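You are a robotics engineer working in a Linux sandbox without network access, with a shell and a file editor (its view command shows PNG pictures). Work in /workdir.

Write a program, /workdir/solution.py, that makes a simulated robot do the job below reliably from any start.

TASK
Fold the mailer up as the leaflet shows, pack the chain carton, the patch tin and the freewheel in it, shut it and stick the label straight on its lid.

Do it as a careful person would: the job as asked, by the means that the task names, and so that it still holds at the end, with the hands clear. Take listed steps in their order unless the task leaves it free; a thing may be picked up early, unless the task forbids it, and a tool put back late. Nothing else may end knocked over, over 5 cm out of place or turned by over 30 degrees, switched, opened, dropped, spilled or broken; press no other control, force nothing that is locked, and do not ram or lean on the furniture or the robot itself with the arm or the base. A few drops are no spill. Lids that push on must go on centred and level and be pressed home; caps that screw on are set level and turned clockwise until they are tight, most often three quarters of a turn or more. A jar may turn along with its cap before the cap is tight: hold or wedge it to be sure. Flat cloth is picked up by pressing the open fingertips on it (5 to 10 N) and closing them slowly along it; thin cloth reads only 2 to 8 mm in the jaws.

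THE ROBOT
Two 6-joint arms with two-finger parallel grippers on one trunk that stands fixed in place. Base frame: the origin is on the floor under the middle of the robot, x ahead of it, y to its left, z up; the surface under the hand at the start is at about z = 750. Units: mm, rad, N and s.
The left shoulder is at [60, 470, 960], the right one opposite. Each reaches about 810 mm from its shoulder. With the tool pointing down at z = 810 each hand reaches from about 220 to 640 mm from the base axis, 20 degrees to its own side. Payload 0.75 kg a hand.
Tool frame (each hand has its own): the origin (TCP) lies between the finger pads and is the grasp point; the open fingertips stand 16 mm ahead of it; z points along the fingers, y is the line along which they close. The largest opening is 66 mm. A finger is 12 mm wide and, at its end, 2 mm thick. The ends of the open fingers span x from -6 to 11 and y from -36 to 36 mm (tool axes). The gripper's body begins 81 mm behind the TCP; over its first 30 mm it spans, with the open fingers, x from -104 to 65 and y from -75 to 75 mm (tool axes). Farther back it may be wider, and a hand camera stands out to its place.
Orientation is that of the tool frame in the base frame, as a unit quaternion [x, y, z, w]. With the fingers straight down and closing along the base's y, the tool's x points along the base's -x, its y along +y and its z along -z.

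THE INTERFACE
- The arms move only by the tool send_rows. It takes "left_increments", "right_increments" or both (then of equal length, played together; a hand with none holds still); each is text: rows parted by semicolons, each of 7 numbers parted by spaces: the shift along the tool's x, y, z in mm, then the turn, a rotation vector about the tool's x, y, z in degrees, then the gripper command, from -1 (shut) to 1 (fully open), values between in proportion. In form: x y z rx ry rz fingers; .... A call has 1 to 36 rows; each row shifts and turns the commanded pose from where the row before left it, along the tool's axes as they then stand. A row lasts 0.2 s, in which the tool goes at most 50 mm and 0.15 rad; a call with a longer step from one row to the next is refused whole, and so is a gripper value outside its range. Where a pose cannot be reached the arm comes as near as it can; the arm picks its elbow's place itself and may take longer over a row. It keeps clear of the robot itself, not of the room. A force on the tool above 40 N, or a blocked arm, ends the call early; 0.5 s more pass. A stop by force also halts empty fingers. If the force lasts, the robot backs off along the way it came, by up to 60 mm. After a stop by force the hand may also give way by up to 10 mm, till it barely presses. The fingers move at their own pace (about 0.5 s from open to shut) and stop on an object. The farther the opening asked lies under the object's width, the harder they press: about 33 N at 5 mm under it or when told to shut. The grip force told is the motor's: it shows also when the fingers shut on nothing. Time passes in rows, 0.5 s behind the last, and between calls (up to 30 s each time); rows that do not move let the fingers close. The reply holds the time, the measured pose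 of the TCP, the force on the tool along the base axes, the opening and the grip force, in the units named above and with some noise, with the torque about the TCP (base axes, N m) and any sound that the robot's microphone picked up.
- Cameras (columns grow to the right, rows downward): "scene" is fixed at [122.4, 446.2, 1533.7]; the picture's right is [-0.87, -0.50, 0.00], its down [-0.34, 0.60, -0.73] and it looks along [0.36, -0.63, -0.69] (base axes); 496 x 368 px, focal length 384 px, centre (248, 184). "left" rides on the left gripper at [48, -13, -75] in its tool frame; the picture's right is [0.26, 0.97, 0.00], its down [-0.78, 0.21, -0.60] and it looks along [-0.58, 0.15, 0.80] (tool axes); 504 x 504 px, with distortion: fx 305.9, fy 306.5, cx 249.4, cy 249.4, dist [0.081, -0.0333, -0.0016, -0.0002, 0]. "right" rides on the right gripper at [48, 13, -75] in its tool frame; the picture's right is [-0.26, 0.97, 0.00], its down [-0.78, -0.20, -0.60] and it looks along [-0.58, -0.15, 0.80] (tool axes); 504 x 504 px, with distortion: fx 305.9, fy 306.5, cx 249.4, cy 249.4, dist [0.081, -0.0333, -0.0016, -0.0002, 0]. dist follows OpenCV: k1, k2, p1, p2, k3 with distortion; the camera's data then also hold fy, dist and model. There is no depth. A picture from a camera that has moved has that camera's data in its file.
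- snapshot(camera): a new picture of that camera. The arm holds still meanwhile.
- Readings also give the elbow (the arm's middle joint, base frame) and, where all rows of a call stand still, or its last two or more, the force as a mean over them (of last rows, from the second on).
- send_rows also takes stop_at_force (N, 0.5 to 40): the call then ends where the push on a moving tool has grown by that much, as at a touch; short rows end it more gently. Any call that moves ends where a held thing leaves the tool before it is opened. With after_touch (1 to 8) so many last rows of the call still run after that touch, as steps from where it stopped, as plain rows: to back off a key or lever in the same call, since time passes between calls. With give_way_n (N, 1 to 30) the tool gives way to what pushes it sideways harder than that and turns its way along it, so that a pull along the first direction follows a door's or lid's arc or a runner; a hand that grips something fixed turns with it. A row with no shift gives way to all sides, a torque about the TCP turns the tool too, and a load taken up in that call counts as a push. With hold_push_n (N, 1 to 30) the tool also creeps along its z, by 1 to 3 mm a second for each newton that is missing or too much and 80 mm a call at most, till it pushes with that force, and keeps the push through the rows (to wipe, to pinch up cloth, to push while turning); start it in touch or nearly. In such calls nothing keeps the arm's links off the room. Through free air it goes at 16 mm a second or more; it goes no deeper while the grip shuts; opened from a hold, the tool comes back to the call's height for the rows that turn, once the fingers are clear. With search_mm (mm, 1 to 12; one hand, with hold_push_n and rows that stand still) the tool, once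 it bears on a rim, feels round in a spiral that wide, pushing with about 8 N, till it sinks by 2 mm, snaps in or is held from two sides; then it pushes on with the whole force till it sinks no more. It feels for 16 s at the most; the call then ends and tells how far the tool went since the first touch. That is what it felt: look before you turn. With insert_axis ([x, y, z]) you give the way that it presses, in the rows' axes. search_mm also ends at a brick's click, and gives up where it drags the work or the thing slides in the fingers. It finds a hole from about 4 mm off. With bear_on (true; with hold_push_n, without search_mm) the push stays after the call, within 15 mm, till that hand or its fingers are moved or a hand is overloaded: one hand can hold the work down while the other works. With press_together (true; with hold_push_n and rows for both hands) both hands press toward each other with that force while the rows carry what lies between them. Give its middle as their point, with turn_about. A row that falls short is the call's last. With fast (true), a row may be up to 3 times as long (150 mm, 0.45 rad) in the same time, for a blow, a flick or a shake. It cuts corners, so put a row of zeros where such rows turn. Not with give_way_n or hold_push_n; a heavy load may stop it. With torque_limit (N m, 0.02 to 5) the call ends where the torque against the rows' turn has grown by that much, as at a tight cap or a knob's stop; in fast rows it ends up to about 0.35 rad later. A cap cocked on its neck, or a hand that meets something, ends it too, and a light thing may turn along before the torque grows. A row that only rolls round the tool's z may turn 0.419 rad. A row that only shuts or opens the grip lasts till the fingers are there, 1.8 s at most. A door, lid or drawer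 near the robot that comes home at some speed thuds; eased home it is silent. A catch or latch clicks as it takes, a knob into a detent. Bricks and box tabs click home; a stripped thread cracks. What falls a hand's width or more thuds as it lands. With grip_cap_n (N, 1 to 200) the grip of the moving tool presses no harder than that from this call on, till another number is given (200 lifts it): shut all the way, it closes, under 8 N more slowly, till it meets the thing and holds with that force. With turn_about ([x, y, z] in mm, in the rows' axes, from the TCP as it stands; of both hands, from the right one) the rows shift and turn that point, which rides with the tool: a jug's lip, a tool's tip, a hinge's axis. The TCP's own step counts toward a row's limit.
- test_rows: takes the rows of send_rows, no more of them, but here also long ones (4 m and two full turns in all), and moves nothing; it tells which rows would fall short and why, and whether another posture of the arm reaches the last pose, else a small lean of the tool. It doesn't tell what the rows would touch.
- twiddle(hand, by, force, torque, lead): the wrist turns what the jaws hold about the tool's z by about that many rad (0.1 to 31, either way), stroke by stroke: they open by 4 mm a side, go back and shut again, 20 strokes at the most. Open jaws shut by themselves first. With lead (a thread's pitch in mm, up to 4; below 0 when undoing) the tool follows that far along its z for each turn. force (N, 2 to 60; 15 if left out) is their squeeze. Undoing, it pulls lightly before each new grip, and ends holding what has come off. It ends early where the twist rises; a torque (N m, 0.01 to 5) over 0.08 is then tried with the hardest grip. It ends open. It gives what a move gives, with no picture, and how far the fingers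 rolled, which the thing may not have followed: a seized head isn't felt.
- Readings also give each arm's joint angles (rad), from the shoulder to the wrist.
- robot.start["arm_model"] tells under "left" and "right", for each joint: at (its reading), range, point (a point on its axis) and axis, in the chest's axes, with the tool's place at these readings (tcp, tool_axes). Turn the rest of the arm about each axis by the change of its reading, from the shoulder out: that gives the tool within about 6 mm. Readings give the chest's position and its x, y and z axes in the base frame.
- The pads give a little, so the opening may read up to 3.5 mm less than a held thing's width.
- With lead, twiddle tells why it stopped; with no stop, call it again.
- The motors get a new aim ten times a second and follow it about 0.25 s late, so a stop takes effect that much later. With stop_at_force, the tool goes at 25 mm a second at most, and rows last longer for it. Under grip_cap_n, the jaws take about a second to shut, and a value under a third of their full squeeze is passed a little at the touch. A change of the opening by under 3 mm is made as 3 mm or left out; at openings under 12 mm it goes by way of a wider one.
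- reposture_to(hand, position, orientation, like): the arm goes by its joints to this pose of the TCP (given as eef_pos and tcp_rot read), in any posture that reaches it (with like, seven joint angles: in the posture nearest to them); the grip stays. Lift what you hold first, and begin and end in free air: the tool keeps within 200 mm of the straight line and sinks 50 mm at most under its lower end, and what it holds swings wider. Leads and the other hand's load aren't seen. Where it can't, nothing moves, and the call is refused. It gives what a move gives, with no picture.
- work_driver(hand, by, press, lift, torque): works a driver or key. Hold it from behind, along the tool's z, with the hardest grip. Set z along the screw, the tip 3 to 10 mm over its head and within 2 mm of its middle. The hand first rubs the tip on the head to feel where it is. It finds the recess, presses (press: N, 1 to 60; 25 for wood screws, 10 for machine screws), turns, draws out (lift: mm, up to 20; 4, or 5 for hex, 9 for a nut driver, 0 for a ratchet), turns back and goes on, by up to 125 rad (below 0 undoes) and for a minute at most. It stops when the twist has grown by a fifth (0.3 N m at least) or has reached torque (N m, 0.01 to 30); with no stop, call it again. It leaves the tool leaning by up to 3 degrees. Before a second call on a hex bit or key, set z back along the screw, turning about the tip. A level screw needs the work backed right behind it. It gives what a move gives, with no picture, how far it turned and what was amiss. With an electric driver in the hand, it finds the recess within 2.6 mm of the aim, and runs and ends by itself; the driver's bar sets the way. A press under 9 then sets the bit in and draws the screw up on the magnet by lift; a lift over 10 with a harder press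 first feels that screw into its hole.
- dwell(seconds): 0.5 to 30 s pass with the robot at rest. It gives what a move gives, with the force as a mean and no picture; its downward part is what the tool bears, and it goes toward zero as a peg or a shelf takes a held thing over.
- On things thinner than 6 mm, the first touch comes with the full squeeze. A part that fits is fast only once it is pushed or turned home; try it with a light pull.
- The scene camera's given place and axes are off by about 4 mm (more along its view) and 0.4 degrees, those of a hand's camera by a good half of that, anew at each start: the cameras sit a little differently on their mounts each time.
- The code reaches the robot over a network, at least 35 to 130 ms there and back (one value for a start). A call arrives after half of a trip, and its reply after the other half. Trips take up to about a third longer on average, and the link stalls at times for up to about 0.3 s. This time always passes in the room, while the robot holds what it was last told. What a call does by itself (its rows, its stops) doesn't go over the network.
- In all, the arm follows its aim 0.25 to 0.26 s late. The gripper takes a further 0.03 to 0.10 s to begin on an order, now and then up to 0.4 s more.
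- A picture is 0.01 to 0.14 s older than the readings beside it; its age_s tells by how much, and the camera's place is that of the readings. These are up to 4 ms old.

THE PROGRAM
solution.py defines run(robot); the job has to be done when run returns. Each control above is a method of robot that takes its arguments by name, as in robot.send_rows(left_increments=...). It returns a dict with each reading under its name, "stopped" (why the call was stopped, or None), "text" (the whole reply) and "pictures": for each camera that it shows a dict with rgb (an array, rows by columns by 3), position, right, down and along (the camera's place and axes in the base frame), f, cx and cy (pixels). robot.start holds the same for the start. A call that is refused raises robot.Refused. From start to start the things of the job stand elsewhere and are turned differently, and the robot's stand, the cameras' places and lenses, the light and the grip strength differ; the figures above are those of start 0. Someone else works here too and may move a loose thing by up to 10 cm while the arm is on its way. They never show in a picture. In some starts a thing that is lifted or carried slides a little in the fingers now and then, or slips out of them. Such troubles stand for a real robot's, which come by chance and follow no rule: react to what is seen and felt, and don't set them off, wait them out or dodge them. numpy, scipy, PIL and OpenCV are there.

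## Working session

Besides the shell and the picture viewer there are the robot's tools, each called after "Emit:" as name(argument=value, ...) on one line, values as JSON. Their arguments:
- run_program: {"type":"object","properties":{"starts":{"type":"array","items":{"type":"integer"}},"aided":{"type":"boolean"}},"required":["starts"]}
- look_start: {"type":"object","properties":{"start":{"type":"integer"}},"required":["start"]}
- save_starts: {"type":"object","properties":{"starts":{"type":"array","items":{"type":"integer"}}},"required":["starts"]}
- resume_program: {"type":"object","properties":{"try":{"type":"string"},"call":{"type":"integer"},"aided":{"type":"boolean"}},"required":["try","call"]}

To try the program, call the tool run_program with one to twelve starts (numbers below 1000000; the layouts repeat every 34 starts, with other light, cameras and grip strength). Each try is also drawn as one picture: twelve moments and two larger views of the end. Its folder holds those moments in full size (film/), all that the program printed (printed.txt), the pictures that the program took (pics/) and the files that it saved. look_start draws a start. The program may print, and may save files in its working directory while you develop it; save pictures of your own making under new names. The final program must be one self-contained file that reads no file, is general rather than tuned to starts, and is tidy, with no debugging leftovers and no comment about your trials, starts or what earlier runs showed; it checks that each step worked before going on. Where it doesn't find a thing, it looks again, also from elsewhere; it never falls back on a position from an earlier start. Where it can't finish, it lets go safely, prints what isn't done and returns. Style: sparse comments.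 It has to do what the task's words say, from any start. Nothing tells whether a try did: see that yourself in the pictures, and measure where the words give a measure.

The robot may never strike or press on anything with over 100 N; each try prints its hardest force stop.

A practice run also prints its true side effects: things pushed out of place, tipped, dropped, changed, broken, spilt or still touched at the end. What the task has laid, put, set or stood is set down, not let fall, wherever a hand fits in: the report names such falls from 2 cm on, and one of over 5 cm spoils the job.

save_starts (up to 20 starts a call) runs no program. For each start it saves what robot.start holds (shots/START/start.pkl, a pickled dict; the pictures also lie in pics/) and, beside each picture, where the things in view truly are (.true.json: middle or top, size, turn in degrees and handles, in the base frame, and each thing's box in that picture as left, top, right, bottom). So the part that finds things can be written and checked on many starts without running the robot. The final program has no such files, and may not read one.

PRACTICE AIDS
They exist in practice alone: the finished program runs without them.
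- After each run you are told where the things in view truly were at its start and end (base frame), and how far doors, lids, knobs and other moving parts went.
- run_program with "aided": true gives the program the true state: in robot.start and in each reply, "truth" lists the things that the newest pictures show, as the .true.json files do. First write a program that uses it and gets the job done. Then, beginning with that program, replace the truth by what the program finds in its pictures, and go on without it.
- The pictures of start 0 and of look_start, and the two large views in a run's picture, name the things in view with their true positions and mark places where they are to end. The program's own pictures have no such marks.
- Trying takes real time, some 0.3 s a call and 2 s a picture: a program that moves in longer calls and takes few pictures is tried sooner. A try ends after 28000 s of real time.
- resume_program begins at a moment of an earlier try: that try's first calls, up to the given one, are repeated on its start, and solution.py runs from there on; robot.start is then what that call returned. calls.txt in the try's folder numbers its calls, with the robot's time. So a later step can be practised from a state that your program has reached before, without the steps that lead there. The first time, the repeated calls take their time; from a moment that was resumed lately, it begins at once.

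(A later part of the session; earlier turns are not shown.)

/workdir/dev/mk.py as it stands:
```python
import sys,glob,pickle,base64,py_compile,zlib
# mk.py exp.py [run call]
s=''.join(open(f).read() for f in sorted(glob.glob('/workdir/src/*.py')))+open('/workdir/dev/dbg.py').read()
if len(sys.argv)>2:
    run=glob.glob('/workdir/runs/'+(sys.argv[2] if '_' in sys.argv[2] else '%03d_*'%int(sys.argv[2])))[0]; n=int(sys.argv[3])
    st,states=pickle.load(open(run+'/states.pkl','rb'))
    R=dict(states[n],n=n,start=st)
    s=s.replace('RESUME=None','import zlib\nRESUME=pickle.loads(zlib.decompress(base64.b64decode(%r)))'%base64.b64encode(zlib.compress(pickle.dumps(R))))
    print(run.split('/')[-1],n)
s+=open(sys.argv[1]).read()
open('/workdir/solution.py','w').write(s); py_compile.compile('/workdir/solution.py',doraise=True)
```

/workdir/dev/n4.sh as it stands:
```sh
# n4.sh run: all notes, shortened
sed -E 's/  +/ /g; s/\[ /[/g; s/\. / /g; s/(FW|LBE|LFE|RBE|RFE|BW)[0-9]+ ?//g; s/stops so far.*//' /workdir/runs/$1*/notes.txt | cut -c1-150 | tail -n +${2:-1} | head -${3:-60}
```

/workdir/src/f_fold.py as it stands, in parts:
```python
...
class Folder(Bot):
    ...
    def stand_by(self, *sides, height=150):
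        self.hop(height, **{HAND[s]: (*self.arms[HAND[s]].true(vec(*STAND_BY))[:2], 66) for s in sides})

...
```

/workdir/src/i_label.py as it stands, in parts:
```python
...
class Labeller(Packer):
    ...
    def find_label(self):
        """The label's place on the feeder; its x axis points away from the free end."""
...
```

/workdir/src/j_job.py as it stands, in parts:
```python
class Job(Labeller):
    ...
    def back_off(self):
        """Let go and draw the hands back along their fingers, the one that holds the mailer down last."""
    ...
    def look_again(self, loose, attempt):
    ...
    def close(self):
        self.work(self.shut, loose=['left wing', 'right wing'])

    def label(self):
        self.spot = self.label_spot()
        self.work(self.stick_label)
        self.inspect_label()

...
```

```bash
cd /workdir && cat src/g_lid.py src/h_pack.py
```

```text
class Closer(Folder):
    def on_panel(self, s, panel, u, v, n, folds):
        """A point n off a panel's inside, given on the flat blank, and the panel's axes."""
        t, R = panel_frames(self.box, {**self.folds, **folds})[panel]
        return t + R @ vec(s * u, v, CARD / 2 + n), R

    def side_grip(self, s, panel, u, v, flip, folds, n=0):
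        """Fingers from the side, closing across a panel. The right hand dips, so that it passes over the label feeder."""
        p, R = self.on_panel(s, panel, u, v, n, folds)
        dip = np.clip(36 * R[2, 1], 0, 18) * (s == 1)
        return p, R @ frame(-s * EX * cosd(dip) - EY * sind(dip), s * flip * EZ)

    def on_flap(self, s, **folds):
        return self.side_grip(s, 'flap', 66, 264, -1, folds)

    def pinch(self, s, grip, opening):
        p, R = grip
        self.reach(s, (p - 90 * R[:, 2], R, opening), 150)
        self.do(s, [(p - 25 * R[:, 2],)], 20)
        self.do(s, [(p,), (None, None, 0)], 10, rest=4)
        self.note('pinch')
        self.check_pinch(s)

    def let_go(self, s, opening):
        p, R = self.arms[HAND[s]].aim
        self.do(s, [(None, None, opening, 0 * EZ), (None,), (None,), (p - 25 * R[:, 2],)], 10)
        self.do(s, [(p - 90 * R[:, 2],)], 25)

    def stages(self, **folds):
        count = int(max(abs(a - self.folds[name]) for name, a in folds.items()) / 8) + 1
        stages = [{name: self.folds[name] + (a - self.folds[name]) * (i + 1) / count for name, a in folds.items()} for i in range(count)]
        self.folds.update(folds)
        return stages

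    def with_flap(self, s, **folds):
        """The stages of a fold, and for each the pose of the hand that keeps its present grip on the flap."""
        p, R = self.on_flap(s)
        off, stages = (self.arms[HAND[s]].aim[0] - p) @ R, self.stages(**folds)
        return stages, [(p + R @ off, R) for p, R in (self.on_flap(s, **x) for x in stages)]

    def guide_flap(self, s, **folds):
        self.do(s, self.with_flap(s, **folds)[1], 10, rest=1)
        self.note('guide')

    def bend_lid_back(self):
        """Make room over the tray for packing."""
        def grip(**folds):
            return self.side_grip(-1, 'lid', 120, 190, 1, folds)

        self.steady_by_side(1)
        self.pinch(-1, grip(), 40)
        self.do(-1, [grip(**x) for x in self.stages(lid=-62)], 10)
        self.wait(6)
        self.do(-1, [grip(**x) for x in self.stages(lid=-30)], 10)
        self.let_go(-1, 30)
        self.free_side(1)
        self.sense(1, -1)
        if self.folds['lid'] > -12:
            raise Failed('the lid has sprung back')

    def behind_wing(self, s, angle, **folds):
        """The front finger's tip is on the outside of the wing."""
        u, n = 82 + 40 * cosd(angle) + 2 * sind(angle), 40 * sind(angle) - 2 * cosd(angle)
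        R = self.side_grip(s, 'lid', 0, 0, 1, {'lid': -3})[1]
        return self.on_panel(s, 'lid', u, 187, n, folds)[0] - s * R[:, 1] * 31, R, 62

    def turn_wing(self, s, top):
        p, R, opening = self.behind_wing(s, -28)
        self.reach(s, (p - 60 * R[:, 2], R, opening), 150)
        self.do(s, [(p,)] + [self.behind_wing(s, a) for a in np.linspace(-10, top, 10)], 8, rest=1)
        self.note('wing')

    def crease_wing(self, s):
        self.turn_wing(s, 125)
        self.do(s, [(*self.side_grip(s, 'lid', 45, 187, 1, {}, n), w) for n, w in ((7, 38), (6, 16))], 4, rest=3)
        self.note('wing')
        self.wait(12)
        self.do(s, [self.behind_wing(s, 125), self.behind_wing(s, 95)], 10)
        self.let_go(s, 62)
        self.folds[HAND[s] + ' wing'] = 96
        self.check(HAND[s] + ' wing', 78, s)

    def enter_wings(self):
        self.turn_wing(1, 100)
        self.folds['right wing'] = 100
        stages, way = self.with_flap(-1, lid=36, flap=80)
        self.move(5, rest=1, left=[(*pose, None, 0 * EZ) for pose in way], right=[self.behind_wing(1, 100, **x) for x in stages])
        self.note('wings in')
        self.let_go(1, 62)
        self.folds.update({'left wing': 89, 'right wing': 89})
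        self.check('right wing', 68, 1)

    def astride(self, **folds):
        """One fingertip on the lid and one on the flap, so that closing them bends the flap in."""
        a, b = (self.on_panel(1, panel, -12, v, -CARD / 2, folds)[0] for panel, v in (('lid', 195), ('flap', 266)))
        return (a + b) / 2, frame(np.cross(self.box.R[:, 0], b - a), b - a), np.linalg.norm(b - a)

    def on_lid(self, **folds):
        R = self.tool(1, 0, -8, 90)
        return self.on_panel(1, 'lid', -12, 195, -CARD / 2, folds)[0] + R[:, 1] * 30, R, 60

    def tuck(self):
        self.guide_flap(-1, lid=50, flap=98)
        p, R, opening = self.astride(flap=92)
        self.reach(1, (p - 50 * R[:, 2], R, 66), 200)
        self.do(1, [(p,), (None, None, opening)], 8, rest=2)
        self.note('astride')
        self.let_go(-1, 9)
        self.note('free')
        self.back_stop()
        self.do(1, [(*self.astride(**x), self.towards(1, 0, 3, 0)) for x in self.stages(lid=51, flap=120)], 3, rest=3)
        self.note('tuck')
        self.do(1, [self.astride(**x) for x in self.stages(lid=68)], 4, rest=1)
        self.note('tuck')
        self.folds['lid'] = 78
        self.do(1, [(*self.on_lid(), -3 * EZ)], 4, rest=1)
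        self.note('tuck')

    def back_stop(self):
        """The left fingers stand behind the box, so that pushing on the flap doesn't slide it away."""
        R = self.tool(-1, 36, 16, 94)
        u = next((u for u in (12, 24, 36, 48) if self.arms['left'].posture(self.at(-1, u, 84, 47), R) is not None), 60)
        self.reach(-1, (self.at(-1, 130, 86, 50), R, 0), 100)
        self.do(-1, [(self.at(-1, u, 82, 47),)], 20)
        self.do(-1, [(self.at(-1, u, 64, 47), None, None, self.towards(1, 0, -3, 0))], 5, rest=1)
        self.note('free')

    def shut(self):
        if self.folds['lid'] < 72:
            self.pinch(1, self.on_flap(1), 40)
            self.guide_flap(1, lid=8, flap=50)
            self.sense(-1)
            self.crease_wing(-1)
            self.pinch(-1, self.on_flap(-1), 24)
            self.let_go(1, 24)
            self.do(-1, [(None, None, None, -5 * EZ)])
            self.sense(1)
            self.enter_wings()
            self.tuck()
        else:
            self.back_stop()
            p, R, opening = self.on_lid(lid=self.folds['lid'] - 12)
            self.reach(1, (p, R, opening), 150)
        self.do(1, [self.on_lid(**x) for x in self.stages(lid=90, flap=90)] + [(None, None, None, -12 * EZ)], 5, rest=2)
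        self.note('shut')
        self.do(-1, [(self.arms['left'].aim[0] + self.towards(-1, 24, 18, 13), None, None, 0 * EZ)], 12)
        self.wait(5)
        self.do(1, [(None, None, None, 0 * EZ), self.on_lid(lid=50)], 10)
        edges = [Edges(view) for view in self.check('lid', 85, 1, -1)]
        self.folds.update({'left wing': 89, 'right wing': 89})
        for h, angle in product(HANDS, range(-15, 50, 4)):
            if outline_score(edges, self.box, {**self.folds, h + ' wing': angle}) > outline_score(edges, self.box, self.folds) + 14:
                raise Failed('a wing of the lid sticks out')


# size; place in the mailer as u, v, z and turn; the grip's offset, height, width and lean
Item = namedtuple('Item', 'size spot grip')
ITEMS = {
    'patch tin': Item((70, 40, 17), (-32, 4, 0, 90), (0, 2, 40, 12)),
    'freewheel': Item((68, 68, 17), (40, 4, 0, 90), (25, 2, 17, 17)),
    'chain carton': Item((100, 52, 18), (0, -2, 17, 0), (0, 4, 52, 18))}
ITEM_VIEWS = (.58, .18, 1.7, .63, .52, 2.74), (.78, .49, 1.06, .15, 1.89, .42), (.24, .12, 1.47, .46, 1.97, .35)
EASY_REACH = 545
BLANK_POINTS = np.vstack([MARKS, np.argwhere(PANEL_MAP[::20, ::20].T >= 0) * 20 - 310])


def footprint(name, place):
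    half = np.array(ITEMS[name].size[:2]) / 2
    points = grid(*(np.linspace(-h, h, 9) for h in half)).reshape(-1, 2)
    if name == 'freewheel':
        points *= np.minimum(1, half[0] / (np.linalg.norm(points, axis=1, keepdims=True) + 1e-9))
    return place.flat(points, 0)


def course(start, end):
    return [Place(*xyt) for xyt in np.linspace(start.xyt, end.xyt, 6)]


def clearance(name, place, obstacles):
    """How far a thing is from the nearest of some (points, margin)."""
    half, round_off = np.array(ITEMS[name].size[:2]) / 2, 34 * (name == 'freewheel')
    return min(np.linalg.norm(np.maximum(np.abs(place.local(points)[:, :2]) - half + round_off, 0), axis=1).min() - round_off - margin
               for points, margin in obstacles)


class Packer(Closer):
    def __init__(self, robot):
        super().__init__(robot)
        self.items, self.packed, self.carried, self.left_edge = {}, [], None, None

    def survey(self):
        """Find the things that still lie on the table."""
        self.stand_by(-1, height=190)
        views, wanted = [], [name for name in ITEMS if name not in self.packed]
        for q in ITEM_VIEWS + FIRST_VIEWS['left']:
            self.swing(left=[q])
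            views.append(self.look('left'))
            if len(views) >= len(ITEM_VIEWS):
                found = {name: max((find_pattern(v, name, ITEMS[name].size[2], Place(440, 130, 0), 300) for v in views), key=lambda f: f[0])
                         for name in wanted}
                self.items = {name: place for name, (score, place) in found.items() if score > .7}
                if len(self.items) == len(wanted):
                    break
        return views

    def need(self, names):
        if any(name not in self.items for name in names):
            self.survey()
        for name in names:
            if name not in self.items:
                raise Failed('the %s is not to be seen' % name)

    def obstacles(self):
        return np.vstack([outline_points(self.box, self.folds), TRUNK_EDGE])

    def neighbours(self, name, margin=22):
        return [(footprint(other, place), margin) for other, place in self.items.items() if other != name]

    def free_place(self, name, obstacles, on_the_way=None):
        """A place in easy reach and off the obstacles. With obstacles on the way, it is one that the thing can slide to."""
        now, places = self.items[name], []
        for x, y in grid(np.arange(300, 610, 8), np.arange(60, 380, 8)).reshape(-1, 2):
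            out = vec(x, y) - self.arms['left'].points[0, :2]
            radial = np.arctan2(out[1], out[0])
            for yaw in now.xyt[2:] if on_the_way else (0, np.pi / 2, radial):
                place = Place(x, y, yaw)
                points = footprint(name, place)
                reach = EASY_REACH + 45 * (1 if name == 'freewheel' else max(np.cos(2 * (yaw - radial)), 0))
                if np.linalg.norm(out) > reach or points[:, 0].min() < 275 or points[:, 1].max() > min(self.left_edge - 9, 320):
                    continue
                score = np.clip(clearance(name, place, obstacles), -8 if on_the_way else -99, 3) + points[:, 1].min() / 40 + x / 200
                places.append((score - np.linalg.norm(place.origin - now.origin) / (25 if on_the_way else 400), place))
        best = -np.inf, None
        for score, place in sorted(places, key=lambda x: -x[0]):
            if on_the_way and score > best[0]:
                score += 3 * min(0, *(clearance(name, at, on_the_way) for at in course(now, place)[1:]))
            if score > best[0] and any(self.grips(name, place, 0, flip) for flip in (1, -1)):
                best = score, place
        return best[1]

    def slide(self, name, goal):
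        """Draw a thing nearer with the shut fingers on its top."""
        now = self.items[name]
        grip = unit(goal.origin - now.origin) * (17 if name == 'freewheel' else 8) + ITEMS[name].size[2] * EZ
        points, solid = np.linspace(now.origin, goal.origin, 5) + grip, self.obstacles()
        ways = [[(p, self.leaning(-1, p) @ rot(EZ, roll)) for p in points] for roll in (0, 45, -45, 90, -90)]
        way = max(ways, key=lambda way: min(20, *(gap(p + z * EZ, R, solid) for p, R in way for z in (0, 40))))
        self.reach(-1, (points[0] + 25 * EZ, way[0][1], 0), 70, solid)
        self.do(-1, [way[0], (None, None, None, -7 * EZ)], 8)
        self.do(-1, way[1:], 10, rest=1)
        self.note('slid')
        self.do(-1, [(None, None, None, 0 * EZ), (points[-1] + 40 * EZ,)], 15)
        self.items[name] = goal

    def item_grip(self, name, place, flip, z=0):
        offset, height, _, lean = ITEMS[name].grip
        return place((0, offset, z + height)), place.R @ rot(EY, -lean) @ frame(-EZ, flip * EY)

    def grips(self, name, place, z, flip):
        """The turns of a thing's frame at which the hand can hold it in a place, each with the arm's posture."""
        arm, solid, found = self.arms['left'], self.obstacles(), []
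        for turn in np.radians(np.arange(0, 360, 360 if z else 30 if name == 'freewheel' else 180)):
            p, R = self.item_grip(name, Place(*(place.xyt + [0, 0, turn])), flip, z)
            if min(gap(x, R, solid) for x in (p, p + 35 * EZ, p - 70 * R[:, 2])) > 12 and (p + OPEN_FINGERS @ R.T)[:, 0].min() > 184:
                q = [arm.posture(x, R) for x in (p, p + 100 * EZ, p - 70 * R[:, 2] + 50 * EZ)]
                if all(x is not None for x in q):
                    found.append((turn, q[0]))
        return found

    def choose_grip(self, name, goal, z):
        """The turns of the thing's and the goal's frames, and the hand's way round, that take the least joint motion."""
        options = [(np.abs(q0 - q1).sum() + 3 * abs(q0[3]) + abs(q1[3]), a, b, flip) for flip in (1, -1)
                   for (a, q0), (b, q1) in product(self.grips(name, self.items[name], 0, flip), self.grips(name, goal, z, flip))]
        return min(options)[1:] if options else None

    def close_look(self, name, place):
        score, seen = find_pattern(self.look('left'), name, ITEMS[name].size[2], place, 30)
        change = (seen.xyt[2] - place.xyt[2] + np.pi / 2) % np.pi - np.pi / 2
        self.note('close %.2f %s' % (score, (seen.xyt - place.xyt) * [1, 1, 57.3]))
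        if score < .6 or abs(change) > .3:
            raise Failed('the %s is no longer where it was' % name)
        return Place(*seen.xyt[:2], place.xyt[2] + change)

    def take(self, name, turn, flip):
        """Pick a thing up after two close looks."""
        width, place = ITEMS[name].grip[2], Place(*(self.items[name].xyt + [0, 0, turn]))
        p, R = self.item_grip(name, place, flip)
        self.reach(-1, (p - 70 * R[:, 2], R, 66), 110, self.obstacles())
        place = self.close_look(name, place)
        p, R = self.item_grip(name, place, flip)
        self.go(15, left=[(p + 28 * EZ, R, 66)])
        if np.linalg.norm(self.close_look(name, place).origin - place.origin) > 6:
            raise Failed('the %s is no longer where it was' % name)
        self.do(-1, [(None, None, min(width + 20, 66)), (None,), (p + 6 * EZ,), (p,), (None, None, None, -3 * EZ), (None, None, 0, 0 * EZ)], 8, rest=5)
        self.note('gripped')
        if not self.holds(name) or self.arms['left'].width > width + 5:
            raise Failed('the %s is not in the fingers' % name)
        self.carried = name, p, R
        self.do(-1, [(p + 15 * EZ,)], 8, rest=2)
        self.check_grip(name)

    def holds(self, name):
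        return self.arms['left'].width > ITEMS[name].grip[2] - 11

    def check_grip(self, name):
        if not self.holds(name):
            raise Failed('the %s has slipped out' % name)

    def put(self, name, p, rise, highest=99):
        """Lower a thing step by step till it rests, and let it go."""
        arm = self.arms['left']
        for z in [*np.arange(arm.aim[0][2] - p[2] - 12, 4, -12), 0]:
            self.check_grip(name)
            self.do(-1, [(p + z * EZ,)], 8, rest=1)
            if arm.pose[0][2] - arm.aim[0][2] > 6:
                break
        if arm.pose[0][2] - p[2] > highest:
            raise Failed('the %s does not go in' % name)
        self.do(-1, [(p + z * EZ, None, None, -3 * EZ)], 8, rest=1)
        self.note('down %d' % z)
        self.check_grip(name)
        self.carried = None
        self.do(-1, [(None, None, ITEMS[name].grip[2] + 8, 0 * EZ), (None,), (None,), (p + max(rise, z + 20) * EZ,)], 15)

    def put_back(self):
        """Set what the left hand still carries down where it came from."""
        if self.carried and self.holds(self.carried[0]):
            name, p, R = self.carried
            if self.box.local(self.arms['left'].pose[0])[0] > -170:
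                self.go(20, left=[(np.r_[self.arms['left'].pose[0][:2], TABLE + 95], None, 0, 0 * EZ), (self.at(-1, 190, -15, 90),)])
            self.reach(-1, (p + 40 * EZ, R, 0), 40, self.obstacles())
            self.put(name, p, 45)
        self.carried = None

    def park(self, name, goal):
        grip = self.choose_grip(name, goal, 0)
        self.take(name, grip[0], grip[2])
        p, R = self.item_grip(name, Place(*(goal.xyt + [0, 0, grip[1]])), grip[2])
        self.reach(-1, (p + 42 * EZ, R, 0), 42, self.obstacles())
        self.put(name, p, 45)
        self.items[name] = goal

    def clear_table(self, spot):
        """Take the things out of the room that the folding needs."""
        flat = [(self.box.flat(BLANK_POINTS, 0), 6)]
        needed = flat + [(Place(*(self.box.xyt + spot.xyt) / 2).flat(BLANK_POINTS, 0), 6), (spot.flat(BLANK_POINTS, 0), 12),
                         (spot.flat(vec((-150, 84), (-150, -84), (-232, 0)), 0), 24)]
        for attempt in range(10):
            self.need(ITEMS)
            in_the_way = [name for name, place in self.items.items() if clearance(name, place, needed) < -4]
            if not in_the_way:
                return
            name = min(in_the_way, key=lambda n: self.from_shoulder(-1, self.items[n].origin))
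            goal = self.free_place(name, needed + self.neighbours(name))
            if clearance(name, goal, needed + self.neighbours(name)) < -3:
                name = min((n for n in ITEMS if n != name), key=lambda n: footprint(n, self.items[n])[:, 1].min() + 999 * (n in in_the_way))
                goal = self.free_place(name, needed + self.neighbours(name))
            if self.choose_grip(name, goal, 0):
                self.park(name, goal)
                if in_the_way != [name]:
                    continue
            else:
                self.slide(name, self.free_place(name, needed + self.neighbours(name), flat + self.neighbours(name, 8)))
            self.survey()
        raise Failed('the table is not cleared')

    def berth(self, name):
        u, v, _, turn = ITEMS[name].spot
        return Place(*self.box((u, v, 0))[:2], self.box.xyt[2] + np.radians(turn))

    def look_inside(self):
        """Count as packed what shows in the box, on its floor or on the other things."""
        self.reach(-1, (*self.aim_camera('left', self.at(-1, 65, -5, 20), -EZ, 230, self.towards(-1, 1, 0, 0)), 66), 190)
        view = self.look('left')
        for name, item in ITEMS.items():
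            score, place = max((find_pattern(view, name, z + CARD + item.size[2], self.box, 60) for z in (0, 17, 34)), key=lambda f: f[0])
            self.note('inside %s %.2f %s' % (name, score, self.box.local(place.origin)))
            if score > .6 and abs(self.box.local(place.origin)[1]) < 40 and name not in self.packed:
                self.packed.append(name)
        self.stand_by(-1, height=190)

    def draw_nearer(self, name):
        """Slide a thing to where the hand can take it. A neighbour that bars the way is set aside first."""
        box = [(outline_points(self.box, self.folds), 30)]
        goal = self.free_place(name, box + self.neighbours(name), box + self.neighbours(name, 4))
        way = [(footprint(name, at), 2) for at in course(self.items[name], goal)[1:]] + [(footprint(name, goal), 15)]
        for other in [n for n in self.items if n != name and clearance(n, self.items[n], way) < 0]:
            aside = self.free_place(other, box + self.neighbours(other) + [(points, 22) for points, _ in way])
            if self.choose_grip(other, aside, 0):
                self.park(other, aside)
        self.slide(name, goal)
        self.survey()

    def pack(self, name):
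        """Carry a thing low to the box, lift it over the wall and set it down inside."""
        if name in self.packed:
            return
        z = ITEMS[name].spot[2] + CARD
        self.need([name])
        if not self.choose_grip(name, self.berth(name), z):
            self.draw_nearer(name)
            self.need([name])
        grip = self.choose_grip(name, self.berth(name), z)
        if not grip:
            raise Failed('the %s is out of reach' % name)
        start, end, flip = grip
        self.take(name, start, flip)
        self.reach(-1, (self.at(-1, 235, -20, 40), self.item_grip(name, Place(*(self.berth(name).xyt + [0, 0, end])), flip)[1], 0), 40, self.obstacles())
        self.check_grip(name)
        self.sense(1)
        p, R = self.item_grip(name, Place(*(self.berth(name).xyt + [0, 0, end])), flip, z)
        self.go(20, left=[(self.at(-1, 190, -15, 85), R), (p + (85 - z) * EZ,)])
        self.note('over')
        self.put(name, p, 85 - z, 42 - z)
        self.packed.append(name)
        del self.items[name]
        self.do(-1, [(self.at(-1, 190, -30, 100),)], 25)
        self.sense(1, -1)
```

```bash
cd /workdir && cat dev/e61.py dev/dbg.py; ls runs | tail -14; sh dev/n4.sh 111_start160 2>/dev/null | tail -50 | cut -c1-200
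```

```text
@guarded
def run(b,robot,V):
    s=1 if not b.rolled[1] else -1
    b.click_tabs(s)


import pickle, base64, copy, re
CHECK=False
np.set_printoptions(suppress=True, precision=1, linewidth=220)
RESUME=None
import builtins
NOTES=[]
def print(*a,**k):
    t=' '.join(map(str,a)); NOTES.append(t)
    if DRY or t.startswith(('FAILED','END','!!')): builtins.print(t[:300])
DRY=False; QUIET=(); PEEK=()
def pk(v): return ('N',tuple(v)) if isinstance(v,Pinch) else ('P',v.xyt) if isinstance(v,Place) else {k:pk(x) for k,x in v.items()} if isinstance(v,dict) else v
def unpk(v): return Pinch(*v[1]) if isinstance(v,tuple) and len(v)==2 and isinstance(v[0],str) and v[0]=='N' else Place(*v[1]) if isinstance(v,tuple) and len(v)==2 and isinstance(v[0],str) and v[0]=='P' else {k:unpk(x) for k,x in v.items()} if isinstance(v,dict) else v
class Log:
    def __init__(s, robot):
        s.r=robot; s.start=robot.start; s.Refused=robot.Refused; s.T={}; s.n=0; s.states={}; s.b=None; s.V={}; s.log=[]
        if RESUME: s.n=RESUME['n']; s.start=RESUME['start']; s.T=RESUME['T']
        s.see(robot.start); s.log.append((s.n,'start',{},robot.start))
    def see(s,r):
        for t in r.get('truth',[]): s.T[t['name']]=t
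        s.fresh={t['name'] for t in r.get('truth',[])}
    def __getattr__(s, n):
        def f(**k):
            if n=='send_rows' and CHECK:
                t=s.r.test_rows(**{a:v for a,v in k.items() if a.endswith('increments')})['text']; s.n+=1
                if 'every row' not in t: print('!!',s.n+1,re.sub(r'(row \d+), [\d, ]*',r'\1.. ',t)[:170])
            r=getattr(s.r,n)(**k); s.n+=1; s.log.append((s.n,n,k,r if n=='snapshot' else {a:v for a,v in r.items() if a!='pictures'})); s.see(r); s.keep(); return r
        return f
    def keep(s):
        if s.b: s.states[s.n]=copy.deepcopy(dict(arms={h:vars(a) for h,a in s.b.arms.items()},V=s.V,T=s.T,mem={k:pk(v) for k,v in vars(s.b).items() if k not in ('robot','reply','arms')}))
    def save(s):
        st=dict(s.start); st['pictures']={c:{k:v for k,v in p.items() if k!='rgb'} for c,p in st['pictures'].items()}
        open('notes.txt','w').write('\n'.join(NOTES)+'\n')
        pickle.dump(s.log,open('log.pkl','wb')); pickle.dump((st,s.states),open('states.pkl','wb'))
    def place(s):
        m=s.T['mailer']; return Place(m['centre'][0],m['centre'][1],np.radians(m['yaw']))
    def angles(s):
        ab=lambda n:''.join(w[0] for w in n.split()[1:]).upper()
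        m=s.T['mailer']
        return '[%d %d %d y%d t%d] '%(*m['centre'],m['yaw'],m['tilt'])+' '.join('%s%d'%(ab(n),round(t['now'])) for n,t in sorted(s.T.items()) if 'now' in t and abs(t['now'])>1.5 and n in s.fresh)
def side(b,s='right'):
    T=b.robot.T; a=[T['mailer %s %s'%(s,x)]['now'] for x in ('outer wall','wall top','inner wall')]; c=np.cumsum(a)
    print('   tab u%.1f z%.1f'%(93.3+cosd(c)@[63,6.8,64.3],1.3+sind(c)@[63,6.8,64.3]))
def say(b,place,tag='',hands=HANDS):
    o='%d %s'%(b.robot.n,tag)
    for h in hands:
        a=b.arms[h]; o+=' %s %s e%s F%s w%.0f'%(h[0],place.local(a.pose[0]),(a.pose[0]-a.aim[0])@place.R,np.round(a.force@place.R).astype(int),a.width)
    print(o,b.robot.angles() if 'mailer' in b.robot.T else '',' '.join(l[:70] for l in b.reply['text'].split('\n') if not l.startswith(('left','right','chest','clock'))))
def guarded(f):
    def run(robot):
        raw=robot.start; robot=Log(robot); b=robot.b=Dev(robot)
        if RESUME:
            for h,a in b.arms.items(): vars(a).update({k:v for k,v in RESUME['arms'][h].items() if k!='eye'})
            robot.V=RESUME['V']; vars(b).update(unpk(RESUME.get('mem',{})))
            if 'left_eef_pos' in raw: b.update(raw)
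        try: f(b,robot,robot.V)
        except Failed as e:
            import traceback; print('FAILED',robot.n,e,[f.name for f in traceback.extract_tb(e.__traceback__)][2:5])
        finally: print('END',robot.n,b.reply['clock'],robot.angles() if 'mailer' in robot.T else ''); robot.save()
    return run
NAMES={n:('mailer '+{'front':'front wall','back':'back wall','lid':'lid','flap':'tuck flap'}.get(n,n.replace('outer','outer wall').replace('inner','inner wall').replace('top','wall top').replace('wing','lid wing'))) for n in PANELS if n!='base'}
AB={n:''.join(w[0] for w in n.split()).upper() if ' ' in n else {'front':'F','back':'B','lid':'LID','flap':'FLAP'}.get(n) for n in PANELS}
AB.update({h+' '+e+' ear':h[0].upper()+e[0].upper() for h in HANDS for e in ('front','back')})
class Dev(Job):
    last='left'
    def note(s,tag,hands=None):
        s.robot.keep()
        if tag.startswith('!!'): print('!!',s.robot.n,tag[3:230]); return
        if not DRY and (tag not in QUIET) and s.box:
            if tag in PEEK: s.look(s.last)
            say(s,s.box,tag,[h for h in HANDS if h==s.last] if hands is None else hands)
            if tag in ('squeezed','low','push') and 'mailer' in s.robot.T: side(s,s.last)
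    def do(s,side,*a,**k):
        s.last=HAND[side]; Folder.do(s,side,*a,**k)
    def roll_side(s,x):
        if DRY: s.folds.update({HAND[x]+' '+n:0 for n in ('outer','top','inner')})
        Job.roll_side(s,x)
        if DRY: s.clicks=2
    def gauge(s,*a):
        Job.gauge(s,*a)
        if 'mailer' in s.robot.T:
            s.robot.V['d']=s.box.xyt-s.robot.place().xyt; print('cal',s.robot.V['d']*[1,1,57.3],np.abs(s.misfit).max(1))
    def survey(s):
        v=Job.survey(s); print(s.robot.n,'survey',{n[:5]:(*p.xyt[:2].astype(int).tolist(),int(p.xyt[2]*57.3)) for n,p in s.items.items()}); return v
    def sense(s,*sides,**k):
        if DRY:
            s.stand_by(*sides,height=k.get('height',150)); s.swing(**{HAND[x]:[SECOND_VIEW,STAND_BY] for x in sides}); return []
        prior=s.box.xyt,dict(s.folds); s.score=0; s.views=0
        try: return Job.sense(s,*sides,**k)
        finally:
            s.robot.V.setdefault('senses',[]).append((s.robot.n,s.views,*prior))
            o=''
            if 'mailer' in s.robot.T:
                s.look('scene'); e=(s.box.xyt-here(s).xyt)*[1,1,57.3]
                o='err %s '%e+' '.join('%s%+d'%(AB[n],s.folds[n]-s.robot.T[t]['now']) for n,t in NAMES.items() if t in s.robot.fresh and abs(s.folds[n]-s.robot.T[t]['now'])>5)
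            s.note('== t%d v%d s%.2f %s |'%(s.reply['clock'],s.views,s.score,o),[])
def here(b):
    t=b.robot.place().xyt; return Place(*(t+b.robot.V.get('d',0)))
def item(b,n):
    t=b.robot.T[n]; return Place(*t['centre'][:2],np.radians(t['yaw']))
def inbox(b):
    for n in ITEMS:
        t=b.robot.T[n]; print('  ',n,b.box.local(vec(*t['centre'])),t['yaw']+90,t['tilt'],n in b.robot.fresh)
TRAY={'front':90,'back':90,**{h+' '+n:a for h in HANDS for n,a in (('outer',90),('top',86),('inner',94),('front ear',90),('back ear',90))}}
110_start142
110_start154
111_start155
111_start156
111_start157
111_start158
111_start159
111_start160
111_start161
111_start162
111_start164
111_start166
111_start167
111_start176
55 gripped l [-299.5 -54.2 1.3] e[-2.5 1 -0.7] F[0 1 6] w18 [338 -70 751 y-101 t0] 
62 down 0 l [-426.5 179.2 2.5] e[-0.8 0.4 0.5] F[0 -1 7] w17 [338 -70 751 y-101 t0] 
65 close 1.77 [-0.1 0.7 -361 ] l [-234.5 99.2 72.4] e[0.2 2.6 1.8] F[1 3 4] w66 [338 -70 751 y-101 t0] 
67 close 1.55 [-0.1 0.7 -359 ] l [-214.9 105.5 32.6] e[0.6 0.4 0.6] F[-4 -9 3] w66 [338 -70 751 y-101 t0] 
68 gripped l [-215.3 103.8 1.8] e[0.2 -1.3 -2.2] F[0 -1 5] w52 [338 -70 751 y-101 t0] 
75 down 0 l [-388 76.4 2.2] e[-0.7 -1 -1.8] F[0 1 7] w52 [338 -70 751 y-101 t0] 
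79 slid l [-288.4 164.8 18.9] e[2.5 -2.8 1.9] F[4 12 -1] w0 [338 -70 751 y-101 t0] 
87 survey {'patch': (559, 173, 145), 'freew': (603, 284, 0), 'chain': (488, 292, 1)}
95 drawn l [-373.6 22.3 258.4] e[-2.5 -2.4 2.5] F[1 1 -3] w66 [351 -29 752 y-92 t0] 
cal [-2.1 -2.5 -0.3] [0.5 1.2 1.1 0.8 1.1 1 1.3 2.2 1.6 1.7 0.9 0.9]
127 closed r [119.4 93.7 4 ] e[4.6 2.2 0.9] F[16 -9 6] w51 [351 -28 752 y-92 t0] 
128 pried r [113.2 94 28.8] e[3.7 2.5 1.7] F[8 -2 -3] w51 [351 -28 752 y-91 t0] 
131 closed r [118.5 94.3 3.9] e[3.7 2.8 0.8] F[14 -9 6] w49 [351 -28 752 y-91 t0] 
132 pried r [107.8 92 34.3] e[-2.6 0.5 2.9] F[-5 7 -4] w32 [352 -28 752 y-91 t0] 
133 stood r [92.2 87 35.6] e[2.2 4.5 -1.7] F[8 -6 -3] w3 [350 -27 752 y-93 t0] 
138 pressed r [37.7 87.4 10.3] e[1.6 3.4 -0.2] F[2 0 3] w36 [348 -28 751 y-92 t0] 
143 == t348 v2 s0.19 err [-0.5 -2 0 ] | [348 -28 751 y-92 t0] 
148 closed l [-119.6 91.4 3.6] e[-4.8 -0.1 0.4] F[-20 -14 10] w52 [348 -28 752 y-92 t0] 
149 pried l [-112.8 92.8 29.5] e[-3.3 1.3 2.3] F[-10 -3 -2] w51 [349 -28 752 y-92 t0] 
152 closed l [-118.5 91.1 3.4] e[-3.7 -0.4 0.3] F[-14 -9 6] w50 [349 -28 752 y-92 t0] 
153 pried l [-105.7 91 34.9] e[4.8 -0.6 3.5] F[5 8 -2] w38 [350 -29 752 y-93 t0] 
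154 stood l [-90.4 83.7 38.5] e[-0.4 1.2 1.2] F[-12 -11 0] w3 [350 -29 752 y-93 t0] 
159 pressed l [-38.8 83.7 9.4] e[-2.7 -0.3 -1.1] F[-9 -7 6] w36 [350 -29 751 y-92 t0] 
164 == t409 v2 s0.21 err [0 -2 -0.8] | [350 -28 752 y-92 t0] 
169 closed l [-119.1 -77.1 3.5] e[-4.3 -0.6 0.3] F[-18 -8 12] w55 [350 -28 752 y-93 t0] 
170 pried l [-115 -77.6 22.7] e[-5.6 -1.1 -4.5] F[-13 -4 -4] w54 [350 -28 752 y-93 t0] 
173 closed l [-117.1 -74.3 3.9] e[-2.3 2.2 0.8] F[-16 -5 11] w58 [350 -28 752 y-93 t0] 
174 pried l [-109.7 -77 30.9] e[0.7 -0.5 -0.6] F[4 4 -4] w42 [350 -28 752 y-93 t0] 
175 stood l [-91.8 -79.6 35.8] e[-1.8 1.2 -1.8] F[-7 -3 1] w3 [350 -28 752 y-93 t0] 
179 raise l [-90.6 -15.9 24.3] e[-0.6 -0.4 2 ] F[5 6 6] w2 [352 -29 751 y-94 t0] 
186 == t475 v2 s0.21 err [0 -1 -0.5] | [349 -29 752 y-92 t0] LFE-6 
191 over l [14.7 -19.3 24.9] e[5.8 -0.8 3.4] F[-2 -6 9] w0 [351 -30 751 y-92 t0] LFE-51 RFE-50 
196 == t521 v2 s0.20 err [0 -2 0.] LF+5 | [350 -30 752 y-93 t0] LFE-12 RFE-26 
202 ear over l [-58.4 -41.1 32.7] e[-4.8 5 -1.8] F[1 5 -5] w5 [352 -29 752 y-93 t0] RFE-26 
207 == t567 v2 s0.20 err [-1 -1.5 0 ] | [352 -29 752 y-93 t0] RFE-26 
213 ear over r [56.1 -42.5 35.9] e[2.4 3.5 1.5] F[-3 4 2] w4 [351 -30 751 y-94 t0] 
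218 == t613 v2 s0.21 err [-0.5 -1.5 0 ] | [350 -30 752 y-94 t0] 
223 closed r [198.4 -13.9 4 ] e[2.8 1.2 0.7] F[13 -5 11] w50 [350 -30 751 y-94 t0] 
224 pried r [179.1 -14.3 50.4] e[0.3 0.7 2.1] F[9 -3 0] w50 [350 -30 751 y-94 t0] RIW33 RWT14 
226 side r [201 -16.4 17.5] e[-1.1 -1.4 0.2] F[-1 1 2] w58 [350 -30 751 y-94 t0] RIW11 
227 swung r [130.5 -14.1 117.2] e[2.3 0.9 -1.3] F[2 1 -4] w58 [350 -29 751 y-94 t0] RIW25 ROW43 RWT10 
228 side r [63.5 -12.1 62.4] e[7.1 4.5 -2.7] F[16 -5 6] w60 [350 -29 751 y-94 t0] RIW13 ROW91 
234 == t667 v2 s0.21 err [-1 -2.5 -0.3] RI-7 | [351 -29 751 y-94 t0] RIW13 ROW49 
238 pinched l [-98.3 95.1 33.8] e[0 0.9 -0.7] F[9 14 1] w2 [351 -29 751 y-94 t0] ROW48 
239 turned l [-100.2 62.1 50.3] e[-1.9 4.1 -1.1] F[9 11 -4] w2 [351 -29 751 y-94 t0] ROW48 
241 free l [-98.6 67.8 47.9] e[-0.3 -0.6 -2.2] F[-8 -8 2] w44 [349 -28 751 y-93 t0] ROW48 
242 pinched l [-99.3 82.5 45.3] e[-0.9 3.1 1.7] F[-1 -3 0] w2 [351 -29 752 y-94 t1] ROW48 
243 turned l [-99.4 45.7 49.6] e[-1 4.5 2.6] F[6 7 0] w2 [351 -29 751 y-94 t0] ROW48 
245 free l [-98.1 50.3 48.1] e[0.4 -0.8 -1.1] F[-5 -4 2] w44 [350 -29 751 y-93 t0] ROW48 
246 pinched l [-92.4 69.6 45.3] e[-1.2 1.4 -0.5] F[-15 -16 2] w2 [350 -29 751 y-93 t0] ROW48 
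```

```bash
cd /workdir && tail -40 runs/111_start160/notes.txt | cut -c1-230; echo; tail -22 runs/111_start164/notes.txt | cut -c1-230
```

```text
338 close 1.74 [   0.6   -0.4 -359. ] r [221.1  12.5 166. ] e[ 2.   0.5 -0.6] F[-1 -2  1] w66 [353 -35 751 y-94 t0] LBE90 LIW86 LOW90 LWT94 L-30 RIW90 ROW90 RWT89 
339 gripped l [-229.8  191.5    1.1] e[-0.3  0.5 -0.9] F[-4 -5  4] w39 [353 -35 751 y-94 t0] LBE90 LIW86 LOW90 LWT94 L-30 RIW90 ROW90 RWT89 
344 == t981 v1 s0.27 err [-0.5 -1.  -0.5] LT-7 LI+8 | [353 -35 751 y-94 t0] LBE90 LFE90 LIW86 LOW90 LWT94 RIW90 ROW90 RWT89 
345 over l [-36.5   2.7  85.9] e[-4.5 -1.3 -1.1] F[-14  -8  -1] w39 [353 -35 751 y-94 t0] BW89 FW89 LBE90 LFE90 LIW86 LOW90 LWT94 L-30 RWT89 
353 down 0 l [-30.3   4.4   3.3] e[ 1.7  0.4 -1.3] F[0 1 7] w39 [353 -35 751 y-94 t0] BW89 FW89 LBE90 LFE90 LIW86 LOW90 LWT94 L-30 RIW90 ROW90 
359 == t1003 v2 s0.24 err [-0.5 -1.5 -0.5] LT-7 | [353 -35 751 y-94 t0] LOW90 LWT94 L-30 RBE90 RFE90 RIW90 ROW90 RWT89 
361 close 1.92 [1.  0.3 0. ] l [-333.3  192.    68.3] e[ 3.3 -1.6 -0.6] F[1 2 3] w66 [353 -35 751 y-94 t0] BW89 FW89 L-30 RIW90 ROW90 RWT89 
363 close 1.59 [0. 0. 0.] l [-354.   201.2   29.3] e[ 1.4 -2.  -0.7] F[1 3 3] w66 [353 -35 751 y-94 t0] BW89 FW89 L-30 RIW90 ROW90 RWT89 
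364 gripped l [-357.6  203.6    2.9] e[-2.2  0.4  0.9] F[-3 -7  5] w18 [353 -35 751 y-94 t0] BW89 FW89 L-30 RIW90 ROW90 RWT89 
369 == t1021 v1 s0.28 err [ 0.  -1.5 -1. ] LT-7 LI+8 | [353 -35 751 y-94 t0] FW89 LBE90 LFE90 LIW86 LOW90 LWT94 RIW90 ROW90 RWT89 
370 over l [15.   6.3 83.8] e[-0.   2.3 -3.2] F[-17  -9  -3] w18 [353 -35 751 y-94 t0] BW89 FW89 LFE90 LIW86 LOW90 LWT94 L-30 RIW90 ROW90 RWT89 
378 down 0 l [17.9  6.6  8.4] e[2.9 2.6 3.8] F[6 4 6] w18 [353 -35 751 y-94 t0] BW89 FW89 LBE90 LFE90 LIW86 LOW90 LWT94 L-30 RIW90 ROW90 RWT89 
384 == t1046 v2 s0.24 err [-1.  -2.  -0.5] LT-7 | [353 -35 751 y-94 t0] LOW90 LWT94 L-30 RBE90 RFE90 RIW90 ROW90 RWT89 
386 close 1.64 [ 0.7  0.7 -1. ] l [-341.2  133.8   71.1] e[3.8 1.3 0.5] F[0 5 3] w66 [353 -35 751 y-94 t0] BW89 LBE90 L-30 RIW90 ROW90 RWT89 
388 close 1.52 [   0.    -0.7 -359. ] l [-343.2  112.5   32.3] e[0.3 0.9 0.3] F[ 4 14 -3] w66 [353 -35 751 y-94 t0] BW89 LBE90 L-30 RIW90 ROW90 RWT89 
389 gripped l [-343.4  109.7    4.5] e[ 0.1 -1.9  0.5] F[ 0 -4  6] w52 [353 -35 751 y-94 t0] BW89 LBE90 L-30 RIW90 ROW90 RWT89 
394 == t1064 v1 s0.27 err [-1.  -1.5 -0.8] LT-7 LI+8 | [353 -35 751 y-94 t0] LBE90 LFE90 LIW86 LOW90 LWT94 RIW90 ROW90 RWT89 
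395 over l [-1.8 -1.5 85.9] e[-1.8  0.5 -3.1] F[-13 -10  -3] w52 [353 -35 751 y-94 t0] BW89 FW89 LFE90 LIW86 LOW90 LWT94 L-30 RIW90 ROW90 RWT89 
402 down 0 l [ 0.2 -2.9 23.4] e[ 0.2 -0.9 -0.2] F[-2 -1  6] w52 [353 -35 751 y-94 t0] BW89 FW89 LBE90 LFE90 LIW86 LOW90 LWT94 RIW90 ROW90 RWT89 
408 == t1083 v2 s0.23 err [-0.5 -1.5 -0.8] LT-7 | [352 -35 751 y-94 t0] LOW90 LWT94 L-30 RBE90 RFE90 RIW90 ROW90 RWT89 
411 pinch r [ 66.6 132.5 190.7] e[0.6 1.6 2.6] F[ 6 -7  2] w2 [352 -34 751 y-94 t0] BW89 L-30 RBE90 RFE90 RIW90 ROW90 RWT89 
412 guide r [ 66.7  13.4 193. ] e[0.7 1.7 1.7] F[1 1 5] w2 [353 -34 751 y-93 t0] BW90 FW89 L8 RBE90 RFE90 RIW90 ROW90 RWT89 TF48 
415 == t1100 v1 s0.16 err [1.5 0.  0.3]  | [353 -34 751 y-93 t0] BW90 FW89 L8 RBE90 RFE90 RIW90 ROW90 RWT89 TF48 
417 wing l [-62.2  45.7 125.4] e[-1.6  1.2  0.6] F[-6 -9  4] w62 [353 -33 751 y-93 t0] BW90 LBE90 LFE90 LIW86 LLW126 LOW90 LWT94 L9 TF48 
418 wing l [-47.   41.5 128.1] e[-2.   0.3 -2.2] F[-5 -4 -3] w16 [356 -34 751 y-94 t0] BW90 LBE90 LFE90 LIW86 LLW159 LOW90 LWT94 L9 TF48 
425 == t1134 v1 s0.20 err [-0.5  0.5  0.5]  | [356 -34 751 y-94 t0] BW90 FW90 LLW96 L9 RFE90 RIW90 ROW90 RWT89 TF48 
428 pinch l [-70.8  13.4 189.8] e[-4.8  3.6 -1.3] F[-14  -8   5] w2 [358 -35 752 y-94 t0] LBE90 LIW86 LLW96 LOW90 LWT94 L10 RIW90 RWT89 TF48 
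433 == t1151 v1 s0.29 err [-1.  -1.   0.3] LT-7 LI+8 | [361 -39 752 y-95 t0] BW90 LBE90 LFE90 LIW86 LLW96 LOW90 LWT94 L13 RWT89 TF44 
435 wing r [ 81.2  40.5 119.2] e[4.2 8.  0.7] F[ 8 -2  5] w62 [348 -37 751 y-110 t0] BW91 LLW96 LOW90 LWT94 L16 RFE90 RIW90 RLW19 ROW90 RWT89 TF39 
436 wings in r [ 78.8  24.9 102. ] e[1.8 9.3 8.1] F[2 5 8] w62 [350 -41 755 y-112 t2] BW91 LFE90 LLW96 LOW90 LWT94 L41 RIW88 RLW8 ROW90 RWT91 TF71 
444 == t1176 v2 s0.03 err [20.   7.  17.3] FLAP+6 LT-7 LW-7 RI+5 RW+78 | [340 -47 751 y-112 t0] BW91 FW90 LLW96 LOW90 LWT94 L39 RFE90 RIW88 RLW10 ROW90 RWT91 TF73 
!! 444 shut (): the mailer is not to be seen
455 == t1198 v4 s0.25 err [ 0.  -2.  -0.3] LT-7 RI+5 | [340 -46 751 y-112 t0] BW91 LFE90 LLW96 LWT94 L12 RIW88 RLW14 ROW90 RWT91 TF42 
!! 455 shut (): the right hand cannot reach [ 258. -181.  955.]
466 == t1225 v4 s0.25 err [-0.5 -1.5 -0.8] LT-7 RI+5 | [340 -46 751 y-112 t0] BW91 LFE90 LLW96 LWT94 L12 RIW88 RLW14 ROW90 RWT91 TF42 
!! 467 shut (): the right hand cannot reach [ 286. -142.  947.] [ 1.   0.   2.7 -3.   1.  -1. ]
478 == t1258 v4 s0.25 err [-0.5 -2.5 -0.5] LT-7 RI+5 | [340 -46 751 y-112 t0] BW91 LFE90 LLW96 LWT94 L12 RIW88 RLW14 ROW90 RWT91 TF42 
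!! 479 shut (): the right hand cannot reach [ 267. -169.  953.] [ 1.  -0.1  2.8 -3.   0.9 -1. ]
FAILED 479 the right hand cannot reach [ 267. -169.  953.] [ 1.  -0.1  2.8 -3.   0.9 -1. ] ['close', 'work', 'shut']
END 479 1270.6 [340 -46 751 y-112 t0] FW90 LFE90 LLW96 LWT94 L12 RIW88 RLW14 ROW90 RWT91 TF42

443 guide l [-73.6 -44.8 110. ] e[-0.8  2.4 -1.3] F[-5 -4  6] w2 [346 -35 752 y-92 t0] BW91 FW90 LFE90 LIW93 LLW99 LOW90 LWT86 L47 RFE90 RLW88 RWT86 TF98 
445 astride r [-10.4 -24.2 110.4] e[1.6 1.7 0.3] F[-4  1  9] w52 [345 -36 751 y-92 t0] BW91 FW90 LFE90 LIW93 LLW99 LOW90 LWT86 L47 RIW93 RLW88 RWT86 TF98 
447 free l [-159.6  -49.4  110.4] e[ 3.2 -2.2 -0.9] F[ 3  5 -9] w10 [345 -36 751 y-92 t0] BW91 FW90 LFE90 LIW93 LLW99 LOW90 LWT86 L48 RIW93 RLW88 RWT86 TF97 
450 free l [-9.8 61.2 45.2] e[ 2.2 -2.8 -1.8] F[12 15 -4] w0 [346 -36 751 y-92 t0] BW91 FW90 LFE90 LIW93 LLW99 LOW90 LWT86 L49 RIW93 RLW88 RWT86 TF96 
451 tuck r [-12.8 -20.5 109.1] e[-0.8 -1.9  4.2] F[-8 -1  2] w38 [347 -34 751 y-92 t0] BW91 FW90 LFE90 LIW93 LLW99 LOW90 LWT86 L51 RIW93 RLW88 RWT86 TF116 
452 tuck r [-13.1 -29.8  83.6] e[-1.1 -2.5  2.5] F[-3 -3  3] w38 [348 -34 751 y-92 t0] BW91 FW90 LFE90 LIW93 LLW99 LOW90 LWT86 L69 RFE90 RLW88 RWT86 TF116 
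453 tuck r [-10.2 -42.5  76.3] e[ 1.8  4.4 -0.7] F[10 -3  3] w60 [348 -35 751 y-92 t0] BW91 FW89 LFE90 LIW93 LLW99 LOW90 LWT86 L77 RFE90 RLW89 RWT86 TF100 
454 shut r [ -9.4 -45.9  59.5] e[ 2.6  2.9 -1.9] F[ 0  2 13] w60 [347 -35 751 y-92 t0] BW91 FW89 LFE90 LIW93 LLW99 LOW90 LWT86 L91 RFE90 RLW89 RWT86 TF88 
461 == t1181 v2 s0.28 err [ 0.  -1.9  0.5] LW-9 | [347 -35 751 y-92 t0] BW91 FW89 LIW93 LLW98 LOW90 LWT86 L91 RIW93 RLW89 ROW90 RWT86 TF88 
476 == t1220 v2 s0.25 err [ 1.  -1.9  0.2] LW-9 | [385 -26 751 y-88 t0] BW91 FW89 LIW93 LLW98 LOW90 LWT86 L92 RIW91 RLW88 ROW90 RWT89 TF88 
476 centred r [226.3 -47.3 169.5] e[ 1.6 -2.6  8.5] F[ 0 -1  1] w66 [385 -26 751 y-88 t0] BW91 FW89 LIW93 LLW98 LOW90 LWT86 L92 RIW91 RLW88 ROW90 RWT89 TF88 
479 grip (np.float64(66.73859856615819), Pinch(along=-33, across=0, slant=-40), 35) r [393.6  40.2 316.8] e[-0.  -0.6 -1.7] F[-1  8  3] w66 [385 -26 751 y-88 t0] BW91 FW89 LLW98 LOW90 LWT86 L92 RIW91 RWT89 
482 close 1.43 [-3.1  2.1 -1. ] r [478.2 -34.   90.9] e[-3.5  0.1 -3.7] F[ 2 -4  5] w30 [385 -26 751 y-88 t0] BW91 FW89 LLW98 LOW90 LWT86 L92 RIW91 RWT89 
484 pinch r [501.5  -0.5  83.7] e[2.  2.4 6.7] F[  1 -12  14] w0 [385 -26 751 y-88 t0] BW91 FW89 LLW98 LOW90 LWT86 L92 RIW91 RWT89 
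488 == t1254 v1 s0.21 err [0.5 0.6 0.2] LW-9 | [385 -26 751 y-88 t0] BW91 FW89 LLW98 LOW90 LWT86 L92 RIW91 RWT89 
491 held 1.88 4 r [ 19.5 -32.3 146.2] e[-0.5 -0.3 -3.8] F[11 -3  2] w0 [385 -26 751 y-88 t0] BW91 FW89 LIW93 LLW98 LOW90 LWT86 L92 RIW91 ROW90 RWT89 TF88 
!! 493 stick_label (): the right hand cannot reach [365. -47. 834.] [ 1.3  1.2  0.8 -1.1  1.9 -2.9]
!! 495 stick_label (): the right hand cannot rise
!! 497 stick_label (): the right hand cannot rise
!! 499 stick_label (): the right hand cannot rise
FAILED 499 the right hand cannot rise ['label', 'work', 'back_off']
END 499 1282.6 [385 -26 751 y-88 t0] BW91 FW89 LIW93 LLW98 LOW90 LWT86 L92 RIW91 ROW90 RWT89 TF88
```

```bash
cd /workdir && cat > dev/e64.py <<'E'
@guarded
def run(b,robot,V):
    b.back_off(); b.look_again(['left wing','right wing'],1)
    b.close()
    if not b.label_home: b.find_label(); b.stand_by(1)
    b.label()
E
python dev/mk.py dev/e64.py 111_start160 444
```

```text
111_start160 444
```

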